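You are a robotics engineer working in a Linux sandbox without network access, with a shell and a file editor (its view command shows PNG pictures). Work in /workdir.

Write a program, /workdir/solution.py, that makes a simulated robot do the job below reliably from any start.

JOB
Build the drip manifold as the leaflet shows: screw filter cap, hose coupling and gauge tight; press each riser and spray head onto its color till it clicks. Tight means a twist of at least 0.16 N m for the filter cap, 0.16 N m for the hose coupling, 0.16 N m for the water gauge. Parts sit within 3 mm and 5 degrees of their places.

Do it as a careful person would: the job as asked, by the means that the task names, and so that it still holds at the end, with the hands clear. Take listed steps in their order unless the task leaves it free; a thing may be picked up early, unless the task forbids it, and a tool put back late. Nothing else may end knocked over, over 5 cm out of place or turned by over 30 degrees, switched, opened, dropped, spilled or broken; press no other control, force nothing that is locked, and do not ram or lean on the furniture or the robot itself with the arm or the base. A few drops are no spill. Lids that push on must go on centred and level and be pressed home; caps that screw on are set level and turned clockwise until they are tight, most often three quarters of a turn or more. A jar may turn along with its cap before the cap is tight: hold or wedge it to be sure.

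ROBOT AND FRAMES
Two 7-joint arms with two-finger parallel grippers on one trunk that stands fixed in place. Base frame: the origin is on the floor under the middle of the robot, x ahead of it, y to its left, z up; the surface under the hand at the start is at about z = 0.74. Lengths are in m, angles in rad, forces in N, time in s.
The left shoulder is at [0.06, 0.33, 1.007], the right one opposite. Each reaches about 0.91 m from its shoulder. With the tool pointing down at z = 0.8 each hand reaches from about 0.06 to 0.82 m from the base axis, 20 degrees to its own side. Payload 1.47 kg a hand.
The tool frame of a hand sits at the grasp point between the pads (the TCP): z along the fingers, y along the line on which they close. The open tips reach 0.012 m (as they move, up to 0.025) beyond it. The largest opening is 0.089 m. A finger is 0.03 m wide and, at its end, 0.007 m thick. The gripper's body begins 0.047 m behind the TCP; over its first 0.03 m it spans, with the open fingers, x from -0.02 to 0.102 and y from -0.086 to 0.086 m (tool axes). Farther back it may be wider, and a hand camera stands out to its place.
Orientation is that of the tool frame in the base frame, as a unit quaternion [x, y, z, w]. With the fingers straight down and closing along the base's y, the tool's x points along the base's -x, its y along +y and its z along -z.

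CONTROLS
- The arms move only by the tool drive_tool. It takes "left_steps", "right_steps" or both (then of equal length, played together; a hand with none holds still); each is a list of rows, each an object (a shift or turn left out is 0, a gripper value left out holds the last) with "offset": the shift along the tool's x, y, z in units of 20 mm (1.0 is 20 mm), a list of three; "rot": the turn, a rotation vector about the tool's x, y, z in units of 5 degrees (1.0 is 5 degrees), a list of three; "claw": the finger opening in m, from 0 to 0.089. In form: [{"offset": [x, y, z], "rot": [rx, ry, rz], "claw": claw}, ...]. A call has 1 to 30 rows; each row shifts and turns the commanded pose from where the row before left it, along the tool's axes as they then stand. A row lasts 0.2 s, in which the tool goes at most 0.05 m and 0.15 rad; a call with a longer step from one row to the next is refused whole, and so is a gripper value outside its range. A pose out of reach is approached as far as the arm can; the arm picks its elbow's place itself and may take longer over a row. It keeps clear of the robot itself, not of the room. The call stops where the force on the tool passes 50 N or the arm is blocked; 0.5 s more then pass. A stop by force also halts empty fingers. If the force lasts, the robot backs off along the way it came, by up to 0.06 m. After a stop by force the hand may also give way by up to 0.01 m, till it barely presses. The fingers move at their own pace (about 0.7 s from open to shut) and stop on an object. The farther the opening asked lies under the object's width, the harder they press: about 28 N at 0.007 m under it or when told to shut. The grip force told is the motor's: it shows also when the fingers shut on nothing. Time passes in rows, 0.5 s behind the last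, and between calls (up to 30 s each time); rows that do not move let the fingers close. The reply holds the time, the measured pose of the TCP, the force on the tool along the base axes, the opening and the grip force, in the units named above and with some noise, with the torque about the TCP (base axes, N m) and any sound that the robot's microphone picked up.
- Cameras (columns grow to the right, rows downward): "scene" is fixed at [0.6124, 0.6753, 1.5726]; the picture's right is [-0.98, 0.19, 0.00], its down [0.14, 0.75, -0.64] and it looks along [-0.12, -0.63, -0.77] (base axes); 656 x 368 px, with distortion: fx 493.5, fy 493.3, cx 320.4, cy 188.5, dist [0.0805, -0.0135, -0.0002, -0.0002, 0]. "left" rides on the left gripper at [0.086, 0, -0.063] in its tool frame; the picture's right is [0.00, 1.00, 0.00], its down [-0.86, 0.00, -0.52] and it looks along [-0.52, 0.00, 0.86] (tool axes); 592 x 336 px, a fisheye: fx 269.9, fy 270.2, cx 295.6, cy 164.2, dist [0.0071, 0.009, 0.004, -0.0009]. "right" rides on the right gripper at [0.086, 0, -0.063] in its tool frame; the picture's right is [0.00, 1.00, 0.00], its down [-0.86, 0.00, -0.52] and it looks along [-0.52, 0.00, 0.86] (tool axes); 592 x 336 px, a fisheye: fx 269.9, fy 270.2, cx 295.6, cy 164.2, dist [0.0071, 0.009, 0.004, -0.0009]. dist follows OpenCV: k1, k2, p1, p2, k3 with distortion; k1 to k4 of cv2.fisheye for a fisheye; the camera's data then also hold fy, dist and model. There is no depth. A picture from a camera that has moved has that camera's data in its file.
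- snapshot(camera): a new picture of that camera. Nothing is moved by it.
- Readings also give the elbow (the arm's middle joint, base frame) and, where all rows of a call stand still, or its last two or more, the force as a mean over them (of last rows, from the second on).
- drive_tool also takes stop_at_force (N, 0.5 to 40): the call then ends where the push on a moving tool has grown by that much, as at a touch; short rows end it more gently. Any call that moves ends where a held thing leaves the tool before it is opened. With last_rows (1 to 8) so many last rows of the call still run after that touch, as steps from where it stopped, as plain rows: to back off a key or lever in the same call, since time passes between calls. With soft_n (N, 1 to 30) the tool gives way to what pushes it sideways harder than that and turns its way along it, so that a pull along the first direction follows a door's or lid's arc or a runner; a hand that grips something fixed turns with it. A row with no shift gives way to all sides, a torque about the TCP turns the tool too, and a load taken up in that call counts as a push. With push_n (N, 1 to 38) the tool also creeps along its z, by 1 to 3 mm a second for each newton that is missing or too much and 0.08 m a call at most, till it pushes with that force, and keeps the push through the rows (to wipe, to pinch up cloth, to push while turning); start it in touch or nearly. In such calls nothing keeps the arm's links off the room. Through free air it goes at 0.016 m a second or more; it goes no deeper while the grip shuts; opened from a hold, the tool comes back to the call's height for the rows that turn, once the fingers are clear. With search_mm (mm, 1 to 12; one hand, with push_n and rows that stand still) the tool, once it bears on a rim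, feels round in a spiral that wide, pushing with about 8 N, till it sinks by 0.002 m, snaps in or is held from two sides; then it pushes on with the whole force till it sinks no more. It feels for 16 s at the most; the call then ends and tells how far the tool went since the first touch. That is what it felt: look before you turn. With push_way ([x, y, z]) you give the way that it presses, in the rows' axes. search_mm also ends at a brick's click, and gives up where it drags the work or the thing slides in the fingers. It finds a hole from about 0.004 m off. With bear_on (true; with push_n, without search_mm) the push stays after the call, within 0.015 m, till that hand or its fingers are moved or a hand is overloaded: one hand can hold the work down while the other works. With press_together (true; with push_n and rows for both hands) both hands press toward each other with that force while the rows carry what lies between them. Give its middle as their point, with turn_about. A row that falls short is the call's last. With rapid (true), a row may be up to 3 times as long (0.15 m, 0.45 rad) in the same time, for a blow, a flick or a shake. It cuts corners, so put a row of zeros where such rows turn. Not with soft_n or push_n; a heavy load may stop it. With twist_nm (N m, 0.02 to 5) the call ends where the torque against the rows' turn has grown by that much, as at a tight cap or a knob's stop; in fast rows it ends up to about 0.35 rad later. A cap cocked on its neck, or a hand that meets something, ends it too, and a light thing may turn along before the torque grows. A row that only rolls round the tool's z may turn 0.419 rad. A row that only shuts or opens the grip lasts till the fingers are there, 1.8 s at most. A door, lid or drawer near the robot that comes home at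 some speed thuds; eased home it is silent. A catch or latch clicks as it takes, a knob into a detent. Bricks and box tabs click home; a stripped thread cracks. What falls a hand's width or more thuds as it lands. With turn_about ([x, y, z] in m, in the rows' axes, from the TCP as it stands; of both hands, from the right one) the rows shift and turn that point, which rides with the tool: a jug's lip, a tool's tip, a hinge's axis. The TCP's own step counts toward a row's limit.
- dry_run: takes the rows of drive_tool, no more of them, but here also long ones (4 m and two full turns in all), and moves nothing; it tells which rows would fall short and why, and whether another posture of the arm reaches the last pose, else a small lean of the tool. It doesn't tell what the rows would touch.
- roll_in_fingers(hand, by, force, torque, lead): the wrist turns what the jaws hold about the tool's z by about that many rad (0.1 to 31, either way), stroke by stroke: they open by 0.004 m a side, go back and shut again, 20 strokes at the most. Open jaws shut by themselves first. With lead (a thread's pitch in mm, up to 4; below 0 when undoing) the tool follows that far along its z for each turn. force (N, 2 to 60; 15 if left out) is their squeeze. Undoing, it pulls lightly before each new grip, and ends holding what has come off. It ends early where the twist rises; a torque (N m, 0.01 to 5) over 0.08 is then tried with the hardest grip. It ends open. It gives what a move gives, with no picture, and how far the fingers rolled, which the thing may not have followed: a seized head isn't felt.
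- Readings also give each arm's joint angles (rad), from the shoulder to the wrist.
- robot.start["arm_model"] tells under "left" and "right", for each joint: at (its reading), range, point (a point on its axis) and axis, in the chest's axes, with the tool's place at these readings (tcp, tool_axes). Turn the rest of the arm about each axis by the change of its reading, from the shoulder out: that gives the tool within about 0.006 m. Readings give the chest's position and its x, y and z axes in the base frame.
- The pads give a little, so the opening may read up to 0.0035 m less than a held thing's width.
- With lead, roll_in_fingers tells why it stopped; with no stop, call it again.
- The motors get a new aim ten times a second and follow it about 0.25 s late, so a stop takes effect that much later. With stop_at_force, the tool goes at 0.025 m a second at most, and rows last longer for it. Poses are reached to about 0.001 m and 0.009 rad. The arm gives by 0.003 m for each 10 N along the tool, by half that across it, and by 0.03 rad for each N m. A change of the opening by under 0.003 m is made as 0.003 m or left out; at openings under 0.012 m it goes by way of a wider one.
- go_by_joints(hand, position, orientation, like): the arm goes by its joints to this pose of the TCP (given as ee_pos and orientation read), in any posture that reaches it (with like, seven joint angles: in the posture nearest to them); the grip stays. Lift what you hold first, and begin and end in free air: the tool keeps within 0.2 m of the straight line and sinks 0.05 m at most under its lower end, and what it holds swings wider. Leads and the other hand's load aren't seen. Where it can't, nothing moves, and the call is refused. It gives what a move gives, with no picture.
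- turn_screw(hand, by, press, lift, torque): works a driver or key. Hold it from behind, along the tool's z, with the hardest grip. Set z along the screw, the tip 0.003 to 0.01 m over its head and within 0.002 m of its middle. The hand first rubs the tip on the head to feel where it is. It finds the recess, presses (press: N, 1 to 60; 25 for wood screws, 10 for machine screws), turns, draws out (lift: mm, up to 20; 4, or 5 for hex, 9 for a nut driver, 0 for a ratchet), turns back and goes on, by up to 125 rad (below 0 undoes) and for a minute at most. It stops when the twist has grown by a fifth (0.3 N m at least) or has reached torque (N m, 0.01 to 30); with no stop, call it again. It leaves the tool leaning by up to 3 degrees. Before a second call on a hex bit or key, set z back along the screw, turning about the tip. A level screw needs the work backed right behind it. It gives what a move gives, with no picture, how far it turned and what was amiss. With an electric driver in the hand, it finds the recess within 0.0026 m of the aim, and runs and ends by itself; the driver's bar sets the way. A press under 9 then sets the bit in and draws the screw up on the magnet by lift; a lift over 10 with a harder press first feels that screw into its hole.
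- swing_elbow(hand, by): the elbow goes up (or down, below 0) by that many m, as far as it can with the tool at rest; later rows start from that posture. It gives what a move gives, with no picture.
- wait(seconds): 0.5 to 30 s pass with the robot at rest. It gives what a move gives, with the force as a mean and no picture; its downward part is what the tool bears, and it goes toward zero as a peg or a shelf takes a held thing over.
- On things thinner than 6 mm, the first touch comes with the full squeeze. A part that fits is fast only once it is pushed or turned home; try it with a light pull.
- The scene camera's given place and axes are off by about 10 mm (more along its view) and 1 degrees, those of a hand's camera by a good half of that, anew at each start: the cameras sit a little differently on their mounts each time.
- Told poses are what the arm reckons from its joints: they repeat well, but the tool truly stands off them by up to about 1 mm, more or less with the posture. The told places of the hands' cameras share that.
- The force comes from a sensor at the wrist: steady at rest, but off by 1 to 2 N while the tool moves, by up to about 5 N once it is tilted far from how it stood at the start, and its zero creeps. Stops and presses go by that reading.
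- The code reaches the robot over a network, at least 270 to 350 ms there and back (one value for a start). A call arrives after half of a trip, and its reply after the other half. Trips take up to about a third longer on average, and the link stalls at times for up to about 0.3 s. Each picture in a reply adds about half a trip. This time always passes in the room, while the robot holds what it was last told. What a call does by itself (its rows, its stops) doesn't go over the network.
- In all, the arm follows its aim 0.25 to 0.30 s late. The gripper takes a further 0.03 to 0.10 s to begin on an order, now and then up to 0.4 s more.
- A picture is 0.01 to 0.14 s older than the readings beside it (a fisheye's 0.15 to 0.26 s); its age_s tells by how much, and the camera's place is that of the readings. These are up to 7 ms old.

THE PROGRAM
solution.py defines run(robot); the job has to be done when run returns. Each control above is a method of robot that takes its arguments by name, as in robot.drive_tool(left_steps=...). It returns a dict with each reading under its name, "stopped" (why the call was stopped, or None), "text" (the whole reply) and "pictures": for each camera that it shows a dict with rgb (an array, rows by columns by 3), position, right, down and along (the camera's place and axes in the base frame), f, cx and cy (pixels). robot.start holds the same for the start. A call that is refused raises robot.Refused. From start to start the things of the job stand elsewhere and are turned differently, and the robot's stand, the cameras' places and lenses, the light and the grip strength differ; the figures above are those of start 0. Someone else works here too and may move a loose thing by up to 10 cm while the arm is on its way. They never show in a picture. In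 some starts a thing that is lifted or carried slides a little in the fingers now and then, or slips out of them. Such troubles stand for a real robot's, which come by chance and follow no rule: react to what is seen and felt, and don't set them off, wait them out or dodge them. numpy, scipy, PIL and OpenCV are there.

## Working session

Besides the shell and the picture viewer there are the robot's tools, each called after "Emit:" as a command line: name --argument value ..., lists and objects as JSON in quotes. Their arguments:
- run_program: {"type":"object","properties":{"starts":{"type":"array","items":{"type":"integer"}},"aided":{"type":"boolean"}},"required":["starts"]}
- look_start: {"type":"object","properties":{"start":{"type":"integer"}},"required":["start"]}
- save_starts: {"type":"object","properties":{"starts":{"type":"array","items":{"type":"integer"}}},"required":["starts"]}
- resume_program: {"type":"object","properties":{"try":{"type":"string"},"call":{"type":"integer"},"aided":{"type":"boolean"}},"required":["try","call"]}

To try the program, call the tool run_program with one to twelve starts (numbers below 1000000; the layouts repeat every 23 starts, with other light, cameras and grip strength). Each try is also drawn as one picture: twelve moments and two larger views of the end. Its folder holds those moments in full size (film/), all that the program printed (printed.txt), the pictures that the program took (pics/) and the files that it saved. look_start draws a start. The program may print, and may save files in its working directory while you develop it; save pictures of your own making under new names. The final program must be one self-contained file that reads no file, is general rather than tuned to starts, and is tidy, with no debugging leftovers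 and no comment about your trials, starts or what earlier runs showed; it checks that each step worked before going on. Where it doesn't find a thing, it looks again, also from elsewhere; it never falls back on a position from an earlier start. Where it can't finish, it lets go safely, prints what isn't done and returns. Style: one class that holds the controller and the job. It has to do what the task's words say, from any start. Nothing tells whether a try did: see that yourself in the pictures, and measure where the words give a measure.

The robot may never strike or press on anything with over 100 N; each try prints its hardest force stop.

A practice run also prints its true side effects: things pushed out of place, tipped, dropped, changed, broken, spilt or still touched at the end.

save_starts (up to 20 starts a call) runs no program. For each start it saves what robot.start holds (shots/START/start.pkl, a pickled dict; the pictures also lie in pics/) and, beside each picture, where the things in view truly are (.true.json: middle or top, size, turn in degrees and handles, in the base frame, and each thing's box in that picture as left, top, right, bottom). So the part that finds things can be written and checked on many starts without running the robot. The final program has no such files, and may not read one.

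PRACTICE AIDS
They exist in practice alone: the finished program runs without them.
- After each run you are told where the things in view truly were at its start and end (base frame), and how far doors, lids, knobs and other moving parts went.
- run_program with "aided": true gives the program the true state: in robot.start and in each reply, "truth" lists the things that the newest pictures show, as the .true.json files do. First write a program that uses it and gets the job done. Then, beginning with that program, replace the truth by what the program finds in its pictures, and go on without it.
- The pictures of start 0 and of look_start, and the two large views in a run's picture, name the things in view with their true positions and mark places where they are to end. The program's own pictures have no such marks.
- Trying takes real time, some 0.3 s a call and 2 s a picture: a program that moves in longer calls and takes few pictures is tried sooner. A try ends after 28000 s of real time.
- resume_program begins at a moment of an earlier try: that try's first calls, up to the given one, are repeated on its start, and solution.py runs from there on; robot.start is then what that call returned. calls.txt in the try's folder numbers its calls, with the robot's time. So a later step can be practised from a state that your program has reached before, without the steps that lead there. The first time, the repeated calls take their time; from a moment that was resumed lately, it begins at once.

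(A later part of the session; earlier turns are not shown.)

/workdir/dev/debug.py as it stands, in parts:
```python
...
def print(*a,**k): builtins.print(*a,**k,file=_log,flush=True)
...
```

Emit:
run_program --starts '[64,65,66,67,68,70,73,75,76,77]' --aided true

```text
start 64: the program ran to its end; ended at 3391 s after 1776 calls; force stops 0; side effects: wj dr head red on the floor; wj dr riser blue on the floor; picture: runs/041_start64/film.png
truly, at the start (base frame, m): drip manifold middle [0.682, 0.065, 0.78], turned -90.0 degrees; filter screen middle [0.567, 0.005, 0.763], turned -109.0 degrees; filter cap middle [0.701, 0.375, 0.754], turned 79.0 degrees; hose coupling middle [0.649, 0.285, 0.753], turned -120.0 degrees; water gauge middle [0.538, 0.247, 0.759], turned -13.0 degrees; red riser middle [0.56, -0.259, 0.748], turned -134.0 degrees; red spray head middle [0.482, -0.132, 0.748], turned -92.0 degrees; yellow riser middle [0.707, -0.189, 0.787], turned -94.0 degrees; yellow spray head middle [0.481, 0.282, 0.748], turned 158.0 degrees; green riser middle [0.545, -0.178, 0.795], turned -94.0 degrees; green spray head middle [0.513, -0.029, 0.748], turned 96.0 degrees; blue riser middle [0.653, -0.185, 0.802], turned -94.0 degrees; blue spray head middle [0.55, 0.081, 0.748], turned -57.0 degrees; riser block middle [0.626, -0.184, 0.749], turned -94.0 degrees; gauge block middle [0.555, 0.17, 0.748], turned -90.0 degrees
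truly, at the end (base frame, m): drip manifold middle [0.682, 0.068, 0.78], turned -90.0 degrees; filter cap middle [0.682, 0.153, 0.824], turned 143.0 degrees; hose coupling middle [0.682, 0.218, 0.822], turned 99.0 degrees; water gauge middle [0.682, 0.083, 0.813], turned 91.0 degrees; red riser middle [0.682, 0.028, 0.823], turned 151.0 degrees; yellow riser middle [0.74, -0.195, 0.761], turned -109.0 degrees; yellow spray head middle [0.481, 0.282, 0.748], turned 158.0 degrees; green riser middle [0.681, -0.046, 0.838], turned -21.0 degrees; green spray head middle [0.681, -0.046, 0.888], turned -111.0 degrees; blue riser middle [0.79, -0.365, 0.008], turned -79.0 degrees; blue spray head middle [0.55, 0.081, 0.748], turned -57.0 degrees
Giving up yellow riser
Giving up blue riser
Giving up red spray head
Not done: yellow riser, blue riser, red spray head, yellow spray head, blue spray head.
END t 3390.9 cpu 354 rss 147

start 65: the program ran to its end; ended at 3709 s after 2038 calls; force stops 0; side effects: wj dr riser green on the floor; wj dr riser blue on the floor; picture: runs/041_start65/film.png
truly, at the start (base frame, m): drip manifold middle [0.661, -0.112, 0.78], turned -92.0 degrees; filter screen middle [0.605, 0.132, 0.763], turned -26.0 degrees; filter cap middle [0.616, 0.276, 0.754], turned 28.0 degrees; hose coupling middle [0.494, 0.059, 0.753], turned 99.0 degrees; water gauge middle [0.51, 0.277, 0.759], turned 87.0 degrees; red riser middle [0.551, -0.16, 0.748], turned -147.0 degrees; red spray head middle [0.578, 0.08, 0.748], turned 40.0 degrees; yellow riser middle [0.683, -0.349, 0.787], turned -84.0 degrees; yellow spray head middle [0.657, 0.142, 0.748], turned 0.0 degrees; green riser middle [0.522, -0.367, 0.795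], turned -84.0 degrees; green spray head middle [0.592, -0.43, 0.748], turned 48.0 degrees; blue riser middle [0.63, -0.355, 0.802], turned -84.0 degrees; blue spray head middle [0.49, -0.177, 0.748], turned -126.0 degrees; riser block middle [0.603, -0.358, 0.749], turned -84.0 degrees; gauge block middle [0.555, 0.02, 0.748], turned -90.0 degrees
truly, at the end (base frame, m): drip manifold middle [0.663, -0.111, 0.78], turned -92.0 degrees; filter screen middle [0.666, -0.027, 0.809], turned -72.0 degrees; filter cap middle [0.635, 0.119, 0.754], turned 16.0 degrees; hose coupling middle [0.668, 0.039, 0.822], turned -117.0 degrees; water gauge middle [0.655, -0.097, 0.816], turned 32.0 degrees; red riser middle [0.662, -0.151, 0.823], turned -175.0 degrees; red spray head middle [0.662, -0.151, 0.858], turned -76.0 degrees; yellow riser middle [0.72, -0.353, 0.761], turned -88.0 degrees; yellow spray head middle [0.686, 0.133, 0.748], turned -61.0 degrees; green riser middle [0.437, -0.527, 0.008], turned -126.0 degrees; green spray head middle [0.592, -0.43, 0.749], turned 46.0 degrees; blue riser middle [0.484, -0.544, 0.008], turned 41.0 degrees; blue spray head middle [0.49, -0.177, 0.748], turned -126.0 degrees; end cap middle [0.52, 0.45, 0.747], turned -90.0 degrees; thumb nut middle [0.54, 0.363, 0.747], turned -90.0 degrees; shaft bridge middle [0.525, 0.645, 0.745], turned -90.0 degrees
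Giving up filter cap
Giving up water gauge
Giving up yellow riser
Giving up green riser
Giving up blue riser
Not done: filter cap, water gauge, yellow riser, green riser, blue riser, yellow spray head, green spray head, blue spray head.
END t 3708.8 cpu 357 rss 146

start 66: the program ran to its end; ended at 3219 s after 1673 calls; force stops 0; side effects: wj dr head green on the floor; picture: runs/041_start66/film.png
truly, at the start (base frame, m): drip manifold middle [0.633, -0.068, 0.78], turned -91.0 degrees; filter screen middle [0.549, 0.166, 0.763], turned -105.0 degrees; filter cap middle [0.462, 0.158, 0.754], turned 40.0 degrees; hose coupling middle [0.62, 0.281, 0.753], turned -166.0 degrees; water gauge middle [0.466, 0.305, 0.759], turned -177.0 degrees; red riser middle [0.5, -0.227, 0.748], turned -102.0 degrees; red spray head middle [0.443, -0.034, 0.748], turned 83.0 degrees; yellow riser middle [0.651, -0.297, 0.787], turned -90.0 degrees; yellow spray head middle [0.485, -0.023, 0.748], turned -29.0 degrees; green riser middle [0.489, -0.297, 0.795], turned -90.0 degrees; green spray head middle [0.425, -0.321, 0.748], turned 9.0 degrees; blue riser middle [0.597, -0.297, 0.802], turned -90.0 degrees; blue spray head middle [0.475, -0.15, 0.748], turned -70.0 degrees; riser block middle [0.57, -0.297, 0.749], turned -90.0 degrees; gauge block middle [0.505, 0.07, 0.748], turned -90.0 degrees; manifold leaflet middle [0.802, -0.038, 0.873], turned -89.0 degrees
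truly, at the end (base frame, m): drip manifold middle [0.632, -0.069, 0.78], turned -91.0 degrees; filter cap middle [0.633, 0.016, 0.824], turned -25.0 degrees; hose coupling middle [0.634, 0.081, 0.822], turned 90.0 degrees; water gauge middle [0.633, -0.054, 0.813], turned 31.0 degrees; red riser middle [0.632, -0.109, 0.823], turned 54.0 degrees; red spray head middle [0.632, -0.109, 0.858], turned -114.0 degrees; yellow riser middle [0.687, -0.285, 0.761], turned -17.0 degrees; yellow spray head middle [0.485, -0.023, 0.748], turned -29.0 degrees; green riser middle [0.631, -0.183, 0.838], turned 137.0 degrees; blue riser middle [0.574, -0.254, 0.759], turned -141.0 degrees; blue spray head middle [0.475, -0.15, 0.748], turned -70.0 degrees; end cap middle [0.47, 0.5, 0.747], turned -90.0 degrees; thumb nut middle [0.49, 0.413, 0.747], turned -90.0 degrees; chain sprocket middle [0.548, 0.515, 0.749], turned -90.0 degrees; thumb nut middle [0.56, 0.433, 0.747], turned -90.0 degrees; shaft bridge middle [0.475, 0.695, 0.745], turned -90.0 degrees
Giving up yellow riser
Giving up blue riser
Giving up green spray head
Not done: yellow riser, blue riser, yellow spray head, green spray head, blue spray head.
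END t 3218.6 cpu 336 rss 147

start 67: the program ran to its end; ended at 2939 s after 1581 calls; force stops 0; side effects: wj dr head yellow on the floor; wj dr riser green on the floor; picture: runs/041_start67/film.png
truly, at the start (base frame, m): drip manifold middle [0.587, 0.115, 0.78], turned -91.0 degrees; filter screen middle [0.513, 0.513, 0.763], turned 141.0 degrees; filter cap middle [0.713, 0.397, 0.754], turned 93.0 degrees; hose coupling middle [0.383, 0.248, 0.753], turned -82.0 degrees; water gauge middle [0.449, 0.407, 0.759], turned 160.0 degrees; red riser middle [0.452, -0.024, 0.748], turned -165.0 degrees; red spray head middle [0.453, -0.208, 0.748], turned -65.0 degrees; yellow riser middle [0.595, -0.15, 0.787], turned -92.0 degrees; yellow spray head middle [0.385, 0.187, 0.748], turned 63.0 degrees; green riser middle [0.433, -0.144, 0.795], turned -92.0 degrees; green spray head middle [0.438, 0.16, 0.748], turned -58.0 degrees; blue riser middle [0.541, -0.148, 0.802], turned -92.0 degrees; blue spray head middle [0.379, 0.118, 0.748], turned -76.0 degrees; gauge block middle [0.455, 0.22, 0.748], turned -90.0 degrees; riser block middle [0.514, -0.147, 0.749], turned -92.0 degrees; manifold leaflet middle [0.752, 0.1, 0.873], turned -90.0 degrees
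truly, at the end (base frame, m): drip manifold middle [0.587, 0.117, 0.78], turned -91.0 degrees; filter cap middle [0.588, 0.202, 0.824], turned -115.0 degrees; hose coupling middle [0.59, 0.267, 0.822], turned 163.0 degrees; water gauge middle [0.587, 0.132, 0.813], turned -92.0 degrees; red riser middle [0.586, 0.077, 0.823], turned 150.0 degrees; red spray head middle [0.586, 0.077, 0.858], turned -76.0 degrees; yellow riser middle [0.585, 0.04, 0.831], turned -1.0 degrees; green riser middle [0.657, -0.457, 0.008], turned 57.0 degrees; green spray head middle [0.438, 0.16, 0.748], turned -58.0 degrees; blue riser middle [0.583, -0.034, 0.846], turned -49.0 degrees; blue spray head middle [0.583, -0.034, 0.903], turned -78.0 degrees; thumb nut middle [0.44, 0.563, 0.747], turned -90.0 degrees; end cap middle [0.42, 0.65, 0.747], turned -90.0 degrees; thumb nut middle [0.51, 0.583, 0.747], turned -90.0 degrees; chain sprocket middle [0.498, 0.665, 0.749], turned -90.0 degrees; motor capacitor middle [0.595, 0.56, 0.766], turned -90.0 degrees
Giving up green riser
Giving up yellow spray head
Not done: green riser, yellow spray head, green spray head.
END t 2939.1 cpu 283 rss 147

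start 68: the program ran to its end; ended at 3863 s after 2069 calls; force stops 0; side effects: wj dr head red on the floor; wj dr riser yellow on the floor; wj dr riser green on the floor; picture: runs/041_start68/film.png
truly, at the start (base frame, m): drip manifold middle [0.607, 0.131, 0.78], turned -94.0 degrees; filter screen middle [0.68, 0.36, 0.763], turned 97.0 degrees; filter cap middle [0.471, 0.367, 0.754], turned -110.0 degrees; hose coupling middle [0.503, 0.084, 0.753], turned 127.0 degrees; water gauge middle [0.683, 0.422, 0.759], turned -95.0 degrees; red riser middle [0.503, -0.022, 0.748], turned -42.0 degrees; red spray head middle [0.436, 0.11, 0.748], turned -54.0 degrees; yellow riser middle [0.687, -0.149, 0.787], turned -87.0 degrees; yellow spray head middle [0.556, 0.404, 0.748], turned 84.0 degrees; green riser middle [0.525, -0.157, 0.795], turned -87.0 degrees; green spray head middle [0.443, -0.174, 0.748], turned -33.0 degrees; blue riser middle [0.633, -0.152, 0.802], turned -87.0 degrees; blue spray head middle [0.563, -0.084, 0.748], turned 73.0 degrees; gauge block middle [0.505, 0.22, 0.748], turned -90.0 degrees; riser block middle [0.606, -0.153, 0.749], turned -87.0 degrees; thumb nut middle [0.49, 0.563, 0.747], turned -90.0 degrees
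truly, at the end (base frame, m): drip manifold middle [0.608, 0.13, 0.78], turned -94.0 degrees; filter cap middle [0.615, 0.215, 0.824], turned 20.0 degrees; hose coupling middle [0.62, 0.28, 0.822], turned 169.0 degrees; water gauge middle [0.609, 0.145, 0.813], turned -110.0 degrees; red riser middle [0.605, 0.091, 0.823], turned -160.0 degrees; red spray head middle [0.669, -0.296, 0.008], turned -5.0 degrees; yellow riser middle [0.799, -0.549, 0.008], turned 170.0 degrees; yellow spray head middle [0.556, 0.404, 0.748], turned 84.0 degrees; green riser middle [0.419, -0.281, 0.008], turned -134.0 degrees; green spray head middle [0.443, -0.174, 0.748], turned -33.0 degrees; blue riser middle [0.503, 0.047, 0.748], turned 177.0 degrees; blue spray head middle [0.563, -0.084, 0.748], turned 73.0 degrees; thumb nut middle [0.49, 0.563, 0.747], turned -90.0 degrees; thumb nut middle [0.56, 0.583, 0.747], turned -90.0 degrees
Giving up yellow riser
Giving up green riser
Giving up blue riser
Giving up red spray head
Not done: yellow riser, green riser, blue riser, red spray head, yellow spray head, green spray head, blue spray head.
END t 3863.2 cpu 370 rss 148

start 70: the program ran to its end; ended at 2696 s after 1365 calls; force stops 0; side effects: none; picture: runs/041_start70/film.png
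truly, at the start (base frame, m): drip manifold middle [0.682, -0.085, 0.78], turned -90.0 degrees; filter screen middle [0.571, 0.181, 0.763], turned 80.0 degrees; filter cap middle [0.807, 0.222, 0.754], turned 157.0 degrees; hose coupling middle [0.555, -0.079, 0.753], turned 108.0 degrees; water gauge middle [0.502, 0.085, 0.759], turned -152.0 degrees; red riser middle [0.816, -0.35, 0.748], turned -97.0 degrees; red spray head middle [0.603, -0.128, 0.748], turned 94.0 degrees; yellow riser middle [0.653, -0.332, 0.787], turned -93.0 degrees; yellow spray head middle [0.666, 0.185, 0.748], turned 120.0 degrees; green riser middle [0.491, -0.324, 0.795], turned -93.0 degrees; green spray head middle [0.605, -0.204, 0.748], turned 5.0 degrees; blue riser middle [0.599, -0.329, 0.802], turned -93.0 degrees; blue spray head middle [0.626, 0.214, 0.748], turned -108.0 degrees; gauge block middle [0.555, 0.02, 0.748], turned -90.0 degrees; riser block middle [0.572, -0.328, 0.749], turned -93.0 degrees
truly, at the end (base frame, m): drip manifold middle [0.683, -0.085, 0.78], turned -90.0 degrees; filter cap middle [0.684, 0.0, 0.824], turned 154.0 degrees; hose coupling middle [0.684, 0.065, 0.822], turned -177.0 degrees; water gauge middle [0.683, -0.07, 0.813], turned 180.0 degrees; red riser middle [0.683, -0.125, 0.823], turned -130.0 degrees; red spray head middle [0.622, -0.104, 0.748], turned -127.0 degrees; yellow riser middle [0.683, -0.162, 0.831], turned -99.0 degrees; yellow spray head middle [0.683, -0.162, 0.873], turned -75.0 degrees; green riser middle [0.483, -0.284, 0.76], turned 143.0 degrees; green spray head middle [0.605, -0.204, 0.748], turned 5.0 degrees; blue riser middle [0.596, -0.32, 0.765], turned -8.0 degrees; blue spray head middle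 [0.628, 0.213, 0.748], turned -20.0 degrees; thumb nut middle [0.54, 0.363, 0.747], turned -90.0 degrees
Giving up green riser
Giving up blue riser
Giving up red spray head
Not done: green riser, blue riser, red spray head, green spray head, blue spray head.
END t 2695.3 cpu 262 rss 147

start 73: the program ran to its end; ended at 2438 s after 1295 calls; force stops 1, the hardest at 50 N; side effects: none; picture: runs/041_start73/film.png
truly, at the start (base frame, m): drip manifold middle [0.679, -0.089, 0.78], turned -89.0 degrees; filter screen middle [0.527, 0.16, 0.763], turned 108.0 degrees; filter cap middle [0.593, 0.163, 0.754], turned 1.0 degrees; hose coupling middle [0.576, -0.168, 0.753], turned -101.0 degrees; water gauge middle [0.552, -0.095, 0.759], turned -32.0 degrees; red riser middle [0.518, -0.203, 0.748], turned 151.0 degrees; red spray head middle [0.588, -0.266, 0.748], turned 108.0 degrees; yellow riser middle [0.692, -0.339, 0.787], turned -87.0 degrees; yellow spray head middle [0.604, 0.219, 0.748], turned -120.0 degrees; green riser middle [0.53, -0.347, 0.795], turned -87.0 degrees; green spray head middle [0.733, -0.416, 0.748], turned -15.0 degrees; blue riser middle [0.638, -0.342, 0.802], turned -87.0 degrees; blue spray head middle [0.677, 0.146, 0.748], turned -33.0 degrees; gauge block middle [0.555, 0.02, 0.748], turned -90.0 degrees; thumb nut middle [0.54, 0.363, 0.747], turned -90.0 degrees; riser block middle [0.611, -0.343, 0.749], turned -87.0 degrees
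truly, at the end (base frame, m): drip manifold middle [0.677, -0.088, 0.78], turned -90.0 degrees; filter cap middle [0.676, -0.003, 0.824], turned 159.0 degrees; hose coupling middle [0.676, 0.062, 0.822], turned 162.0 degrees; water gauge middle [0.677, -0.073, 0.813], turned -37.0 degrees; red riser middle [0.677, -0.128, 0.823], turned 179.0 degrees; red spray head middle [0.677, -0.128, 0.858], turned 168.0 degrees; yellow riser middle [0.678, -0.165, 0.831], turned 125.0 degrees; yellow spray head middle [0.677, -0.165, 0.873], turned -159.0 degrees; green riser middle [0.678, -0.202, 0.838], turned 15.0 degrees; green spray head middle [0.678, -0.202, 0.888], turned -136.0 degrees; blue riser middle [0.678, -0.239, 0.846], turned -71.0 degrees; blue spray head middle [0.15, 0.093, 0.054], turned -9.0 degrees; end cap middle [0.52, 0.45, 0.747], turned -90.0 degrees; thumb nut middle [0.54, 0.363, 0.747], turned -90.0 degrees; shaft bridge middle [0.525, 0.645, 0.745], turned -90.0 degrees; chain sprocket middle [0.598, 0.465, 0.749], turned -90.0 degrees
Giving up blue spray head
Not done: blue spray head.
END t 2437.7 cpu 191 rss 148

start 75: the program ran to its end; ended at 3706 s after 1899 calls; force stops 1, the hardest at 50 N; side effects: wj dr coupling on the floor; wj dr head yellow on the floor; picture: runs/041_start75/film.png
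truly, at the start (base frame, m): drip manifold middle [0.632, -0.035, 0.78], turned -90.0 degrees; filter screen middle [0.581, 0.256, 0.763], turned -107.0 degrees; filter cap middle [0.758, 0.28, 0.754], turned -127.0 degrees; hose coupling middle [0.419, 0.031, 0.753], turned -23.0 degrees; water gauge middle [0.525, 0.065, 0.759], turned -76.0 degrees; red riser middle [0.48, -0.205, 0.748], turned 166.0 degrees; red spray head middle [0.472, -0.021, 0.748], turned -146.0 degrees; yellow riser middle [0.647, -0.313, 0.787], turned -92.0 degrees; yellow spray head middle [0.438, -0.221, 0.748], turned 91.0 degrees; green riser middle [0.485, -0.309, 0.795], turned -92.0 degrees; green spray head middle [0.522, -0.125, 0.748], turned -39.0 degrees; blue riser middle [0.593, -0.312, 0.802], turned -92.0 degrees; blue spray head middle [0.749, -0.349, 0.748], turned 154.0 degrees; gauge block middle [0.49, 0.052, 0.748], turned -62.0 degrees; riser block middle [0.566, -0.311, 0.749], turned -92.0 degrees
truly, at the end (base frame, m): drip manifold middle [0.633, -0.038, 0.78], turned -89.0 degrees; filter cap middle [0.632, 0.047, 0.824], turned 24.0 degrees; hose coupling middle [0.511, 0.163, 0.013], turned -151.0 degrees; water gauge middle [0.633, -0.023, 0.813], turned -40.0 degrees; red riser middle [0.634, -0.078, 0.823], turned 150.0 degrees; red spray head middle [0.155, -0.059, 0.057], turned -49.0 degrees; yellow riser middle [0.635, -0.115, 0.831], turned 3.0 degrees; green riser middle [0.635, -0.152, 0.838], turned -75.0 degrees; green spray head middle [0.635, -0.152, 0.888], turned -45.0 degrees; blue riser middle [0.636, -0.189, 0.846], turned 54.0 degrees; blue spray head middle [0.636, -0.189, 0.903], turned -32.0 degrees; end cap middle [0.47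, 0.5, 0.747], turned -90.0 degrees; thumb nut middle [0.49, 0.413, 0.747], turned -90.0 degrees; chain sprocket middle [0.548, 0.515, 0.749], turned -90.0 degrees; thumb nut middle [0.56, 0.433, 0.747], turned -90.0 degrees; shaft bridge middle [0.475, 0.695, 0.745], turned -90.0 degrees
Giving up hose coupling
Giving up red spray head
Giving up yellow spray head
Not done: hose coupling, red spray head, yellow spray head.
END t 3705.3 cpu 507 rss 146

start 76: the program ran to its end; ended at 3915 s after 1987 calls; force stops 0; side effects: wj dr lid on the floor; wj dr riser blue on the floor; picture: runs/041_start76/film.png
truly, at the start (base frame, m): drip manifold middle [0.632, -0.085, 0.78], turned -90.0 degrees; filter screen middle [0.533, 0.187, 0.763], turned 167.0 degrees; filter cap middle [0.436, -0.076, 0.754], turned -110.0 degrees; hose coupling middle [0.469, 0.145, 0.753], turned -40.0 degrees; water gauge middle [0.496, 0.262, 0.759], turned -163.0 degrees; red riser middle [0.542, -0.311, 0.748], turned -86.0 degrees; red spray head middle [0.67, 0.155, 0.748], turned -35.0 degrees; yellow riser middle [0.619, -0.367, 0.787], turned -84.0 degrees; yellow spray head middle [0.503, -0.11, 0.748], turned 75.0 degrees; green riser middle [0.458, -0.382, 0.795], turned -84.0 degrees; green spray head middle [0.682, -0.349, 0.748], turned -121.0 degrees; blue riser middle [0.566, -0.372, 0.802], turned -84.0 degrees; blue spray head middle [0.789, -0.332, 0.748], turned 67.0 degrees; gauge block middle [0.505, 0.02, 0.748], turned -90.0 degrees; thumb nut middle [0.49, 0.363, 0.747], turned -90.0 degrees; riser block middle [0.539, -0.374, 0.749], turned -84.0 degrees
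truly, at the end (base frame, m): drip manifold middle [0.632, -0.085, 0.78], turned -90.0 degrees; filter screen middle [0.632, -0.001, 0.809], turned -10.0 degrees; filter cap middle [0.442, -0.386, 0.022], turned -71.0 degrees; hose coupling middle [0.631, 0.065, 0.822], turned 173.0 degrees; water gauge middle [0.632, -0.07, 0.813], turned 27.0 degrees; red riser middle [0.632, -0.125, 0.823], turned 118.0 degrees; red spray head middle [0.574, 0.163, 0.751], turned -17.0 degrees; yellow riser middle [0.632, -0.162, 0.831], turned 58.0 degrees; yellow spray head middle [0.632, -0.162, 0.873], turned -60.0 degrees; green riser middle [0.686, -0.218, 0.748], turned 2.0 degrees; green spray head middle [0.682, -0.349, 0.748], turned -121.0 degrees; blue riser middle [0.504, -0.719, 0.008], turned 177.0 degrees; blue spray head middle [0.789, -0.332, 0.748], turned 67.0 degrees; end cap middle [0.47, 0.45, 0.747], turned -90.0 degrees; thumb nut middle [0.49, 0.363, 0.747], turned -90.0 degrees; shaft bridge middle [0.475, 0.645, 0.745], turned -90.0 degrees
Giving up filter cap
Giving up green riser
Giving up blue riser
Giving up red spray head
Not done: filter cap, green riser, blue riser, red spray head, green spray head, blue spray head.
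END t 3914.8 cpu 574 rss 147

start 77: the program ran to its end; ended at 3280 s after 1645 calls; force stops 0; side effects: wj dr gauge on the floor; wj dr riser yellow on the floor; wj dr riser blue on the floor; picture: runs/041_start77/film.png
truly, at the start (base frame, m): drip manifold middle [0.621, 0.066, 0.78], turned -88.0 degrees; filter screen middle [0.518, -0.038, 0.763], turned -44.0 degrees; filter cap middle [0.502, 0.24, 0.754], turned -156.0 degrees; hose coupling middle [0.653, 0.324, 0.753], turned -135.0 degrees; water gauge middle [0.448, -0.119, 0.759], turned -19.0 degrees; red riser middle [0.54, 0.041, 0.748], turned 154.0 degrees; red spray head middle [0.46, 0.055, 0.748], turned 138.0 degrees; yellow riser middle [0.693, -0.293, 0.787], turned -98.0 degrees; yellow spray head middle [0.482, -0.192, 0.748], turned 116.0 degrees; green riser middle [0.533, -0.272, 0.795], turned -98.0 degrees; green spray head middle [0.532, -0.108, 0.748], turned 32.0 degrees; blue riser middle [0.64, -0.286, 0.802], turned -98.0 degrees; blue spray head middle [0.525, -0.198, 0.748], turned -151.0 degrees; riser block middle [0.613, -0.282, 0.749], turned -98.0 degrees; gauge block middle [0.505, 0.12, 0.748], turned -90.0 degrees; manifold leaflet middle [0.792, 0.019, 0.873], turned -92.0 degrees
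truly, at the end (base frame, m): drip manifold middle [0.623, 0.067, 0.78], turned -89.0 degrees; filter cap middle [0.621, 0.152, 0.824], turned 112.0 degrees; hose coupling middle [0.619, 0.217, 0.822], turned 97.0 degrees; water gauge middle [0.272, -0.12, 0.021], turned -95.0 degrees; red riser middle [0.57, 0.041, 0.748], turned -161.0 degrees; red spray head middle [0.46, 0.055, 0.748], turned 138.0 degrees; yellow riser middle [0.737, -0.46, 0.008], turned -8.0 degrees; yellow spray head middle [0.482, -0.192, 0.748], turned 116.0 degrees; green riser middle [0.626, -0.047, 0.838], turned -40.0 degrees; green spray head middle [0.626, -0.047, 0.888], turned 25.0 degrees; blue riser middle [0.567, -0.576, 0.008], turned -103.0 degrees; blue spray head middle [0.517, -0.184, 0.748], turned 119.0 degrees; end cap middle [0.47, 0.55, 0.747], turned -90.0 degrees; thumb nut middle [0.49, 0.463, 0.747], turned -90.0 degrees; thumb nut middle [0.56, 0.483, 0.747], turned -90.0 degrees; chain sprocket middle [0.548, 0.565, 0.749], turned -90.0 degrees
Giving up water gauge
Giving up red riser
Giving up yellow riser
Giving up blue riser
Not done: water gauge, red riser, yellow riser, blue riser, red spray head, yellow spray head, blue spray head.
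END t 3279.5 cpu 404 rss 147
```

```bash
cd /workdir; cat > v/rec.py <<'E'
import sys,glob,re,collections
pat=sys.argv[1]; only=len(sys.argv)>2
for r in sorted(glob.glob('runs/'+pat+'*/log.txt')):
    P=collections.OrderedDict(); name=None; n=0
    for l in open(r):
        if l[:1].isdigit(): n=int(l.split()[0])
        if l.startswith('=='): name=l[3:].split(' call')[0].rsplit(' ',1)[0]; P.setdefault(name,dict(sb=[],true=None,drop=None,ok=True))
        if name is None: continue
        p=P[name]
        if l.startswith('Setback'):
            if 'DROP' in l or 'slipped' in l and p['drop'] is None: p['drop']=n
            else: p['sb'].append(l.split(': ',1)[1].replace('the ','').replace(name,'').strip()[:-1][:22])
        if l.startswith('Giving'): p['ok']=False
        if l.startswith('Not done') and name in l: p['ok']=False
        m=re.match(r'(\d+) snapshot \w+ .*TRUE part \[([^\]]*)\] (\S+) (\d+)',l)
        if m and p['drop'] and p['true'] is None: p['true']=([int(float(x)) for x in m[2].split()],int(m[4]))
    for k,p in P.items():
        floor=p['true'] is None or p['true'][0][2]<-100
        if p['drop'] and (not only or (not floor and (len(p['sb'])>1 or not p['ok']))): print(r[5:-8],k,p['drop'],p['true'],'OK' if p['ok'] else 'FAIL','' if floor else dict(collections.Counter(p['sb'])))
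E
./py v/rec.py 041 x; echo; for k in 02 03; do ./py v/rec.py $k | cut -c1-150; done
```

```text
041_start64 filter cap 126 ([789, 449, 14], 180) OK {'does not go onto its p': 1, 'is not where it was': 1}
041_start64 yellow riser 498 ([740, -195, 21], 116) FAIL {'there is no room to em': 1, 'is nowhere to be seen': 10}
041_start65 filter screen 64 ([617, 239, 13], 90) OK {'fingers met something ': 1, 'does not go onto its p': 1, 'is not where it was': 1}
041_start65 filter cap 183 ([527, 196, 14], 180) FAIL {'does not go onto its p': 2, 'is not where it was': 4, 'is not on its port': 1}
041_start65 hose coupling 366 ([494, 57, 13], 104) OK {'slipped from fingers': 1, 'is not where it was': 1}
041_start65 water gauge 461 ([503, 265, 21], 90) FAIL {'does not go onto its p': 4}
041_start65 yellow riser 851 ([720, -353, 21], 116) FAIL {'is not where it was': 1, 'is nowhere to be seen': 9}
041_start66 yellow riser 424 ([688, -285, 21], 116) FAIL {'is nowhere to be seen': 11}
041_start66 blue riser 875 ([574, -254, 19], 107) FAIL {'is nowhere to be seen': 11}
041_start67 filter cap 113 ([777, 476, 14], 180) OK {'does not go onto its p': 1, 'is not where it was': 1}
041_start68 filter screen 63 ([787, 367, 13], 90) OK {'fingers missed ': 2}
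041_start68 filter cap 144 ([428, 447, 14], 180) OK {'does not go onto its p': 3}
041_start68 blue riser 1503 ([617, -196, 19], 107) FAIL {'is nowhere to be seen': 2, 'is not where it was': 1, 'manifold is not where ': 7}
041_start70 yellow riser 435 ([691, -333, 21], 116) OK {'is nowhere to be seen': 5, 'is not where it was': 2}
041_start70 green riser 756 ([483, -284, 20], 110) FAIL {'is nowhere to be seen': 10}
041_start70 blue riser 1193 ([596, -320, 25], 90) FAIL {'is not where it was': 8, 'fingers met something ': 1}
041_start70 red spray head 1272 ([622, -104, 8], 90) FAIL {'there is no room to gr': 8}
041_start73 filter cap 121 ([519, 247, 14], 180) OK {'does not go onto its p': 2, 'is not where it was': 1}
041_start73 blue spray head 1023 ([737, 143, 8], 94) FAIL {'slipped from fingers': 1, 'is not where it was': 1, 'is nowhere to be seen': 7}
041_start75 filter cap 121 ([830, 346, 14], 180) OK {'does not go onto its p': 1, 'is not where it was': 1}
041_start75 water gauge 678 ([526, 53, 21], 90) OK {'fingers met something ': 2}
041_start76 water gauge 544 ([635, -71, 83], 24) OK {'does not go onto its p': 3, 'is not where it was': 2}
041_start76 green riser 997 ([458, -334, 19], 110) FAIL {'has not clicked': 10}
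041_start76 red spray head 1668 ([574, 163, 11], 180) FAIL {}
041_start77 filter cap 125 ([621, 152, 126], 180) OK {'does not go onto its p': 1, 'is not where it was': 3}
041_start77 red riser 623 ([571, 41, 8], 95) FAIL {'there is no room to gr': 8}

021_start2 water gauge 204 ([477, 381, 19], 0) OK {}
022_start46 water gauge 331 ([502, 83, 19], 0) OK {}
022_start47 yellow riser 302 ([653, -332, 48], 0) FAIL {'is nowhere to be seen': 17}
022_start50 red spray head 396 ([114, -71, -732], 94) FAIL 
022_start52 yellow spray head 521 ([289, 478, 366], 166) FAIL {'does not go onto its p': 1, 'is nowhere to be seen': 11}
027_start17 hose coupling 148 ([644, 325, 13], 104) FAIL {'slipped from fingers': 1, 'is not where it was': 7}
027_start47 hose coupling 137 ([564, -98, 13], 104) FAIL {'left hand has no clear': 10}
029_start17 green riser 414 ([-28, -200, -686], 92) FAIL 
029_start20 water gauge 194 ([465, 305, 19], 0) OK {}
029_start47 blue spray head 608 ([660, 218, 8], 90) OK {}
030_start32 red riser 282 ([530, -172, 8], 95) OK {}
033_start26 water gauge 352 ([523, 54, 36], 0) OK {'is not where it was': 1}
033_start28 green riser 321 ([532, -93, 8], 92) OK {}
033_start30 blue spray head 582 ([751, -332, 8], 90) OK {}
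033_start42 blue spray head 498 ([390, -548, -732], 90) FAIL 
033_start44 hose coupling 136 ([373, 251, 13], 104) OK {}
033_start45 hose coupling 143 ([508, 77, 13], 104) OK {}
033_start45 red riser 321 ([456, 123, 8], 94) FAIL {'fingers missed ': 7, 'is not on its port': 1, 'is not where it was': 1}
033_start60 hose coupling 137 ([544, -149, 20], 0) OK {}
039_start12 red riser 255 ([633, -257, 8], 95) OK {}
039_start30 blue spray head 539 ([741, -414, 8], 90) OK {}
039_start45 water gauge 208 ([677, 360, 21], 90) FAIL {'is not where it was': 7, 'there is no room to gr': 2}
```

```bash
cd /workdir && ls && wc -l src/*.py && cat mk.sh
```

```text
__pycache__
core.py
dev
lg
mk.sh
pics
py
runs
shots
solution.py
src
src_ctx10
src_ctx8
src_ctx9
start0
t.py
tool_mont.py
tool_truth.py
v
  194 src/a_geometry.py
  169 src/b2_parts.py
   77 src/b_shapes.py
  275 src/c_vision.py
  254 src/d_finding.py
  400 src/e_motion.py
  414 src/f_job.py
 1783 total
#!/bin/bash
# mk.sh [final | RUN CALL]
cd /workdir
cat src/a_geometry.py src/b_shapes.py src/b2_parts.py src/c_vision.py src/d_finding.py src/e_motion.py src/f_job.py > core.py
if [ "$1" = final ]; then cp core.py solution.py; else
 { cat core.py; if [ -n "$1" ]; then echo "RESUME,CALL='$(ls -d /workdir/runs/$1*|head -1)',$2"; else echo "RESUME=None"; fi; cat dev/debug.py; [ -n "$3" ] && cat dev/$3.py; } > solution.py; fi
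python3 -m py_compile solution.py && wc -l core.py
```

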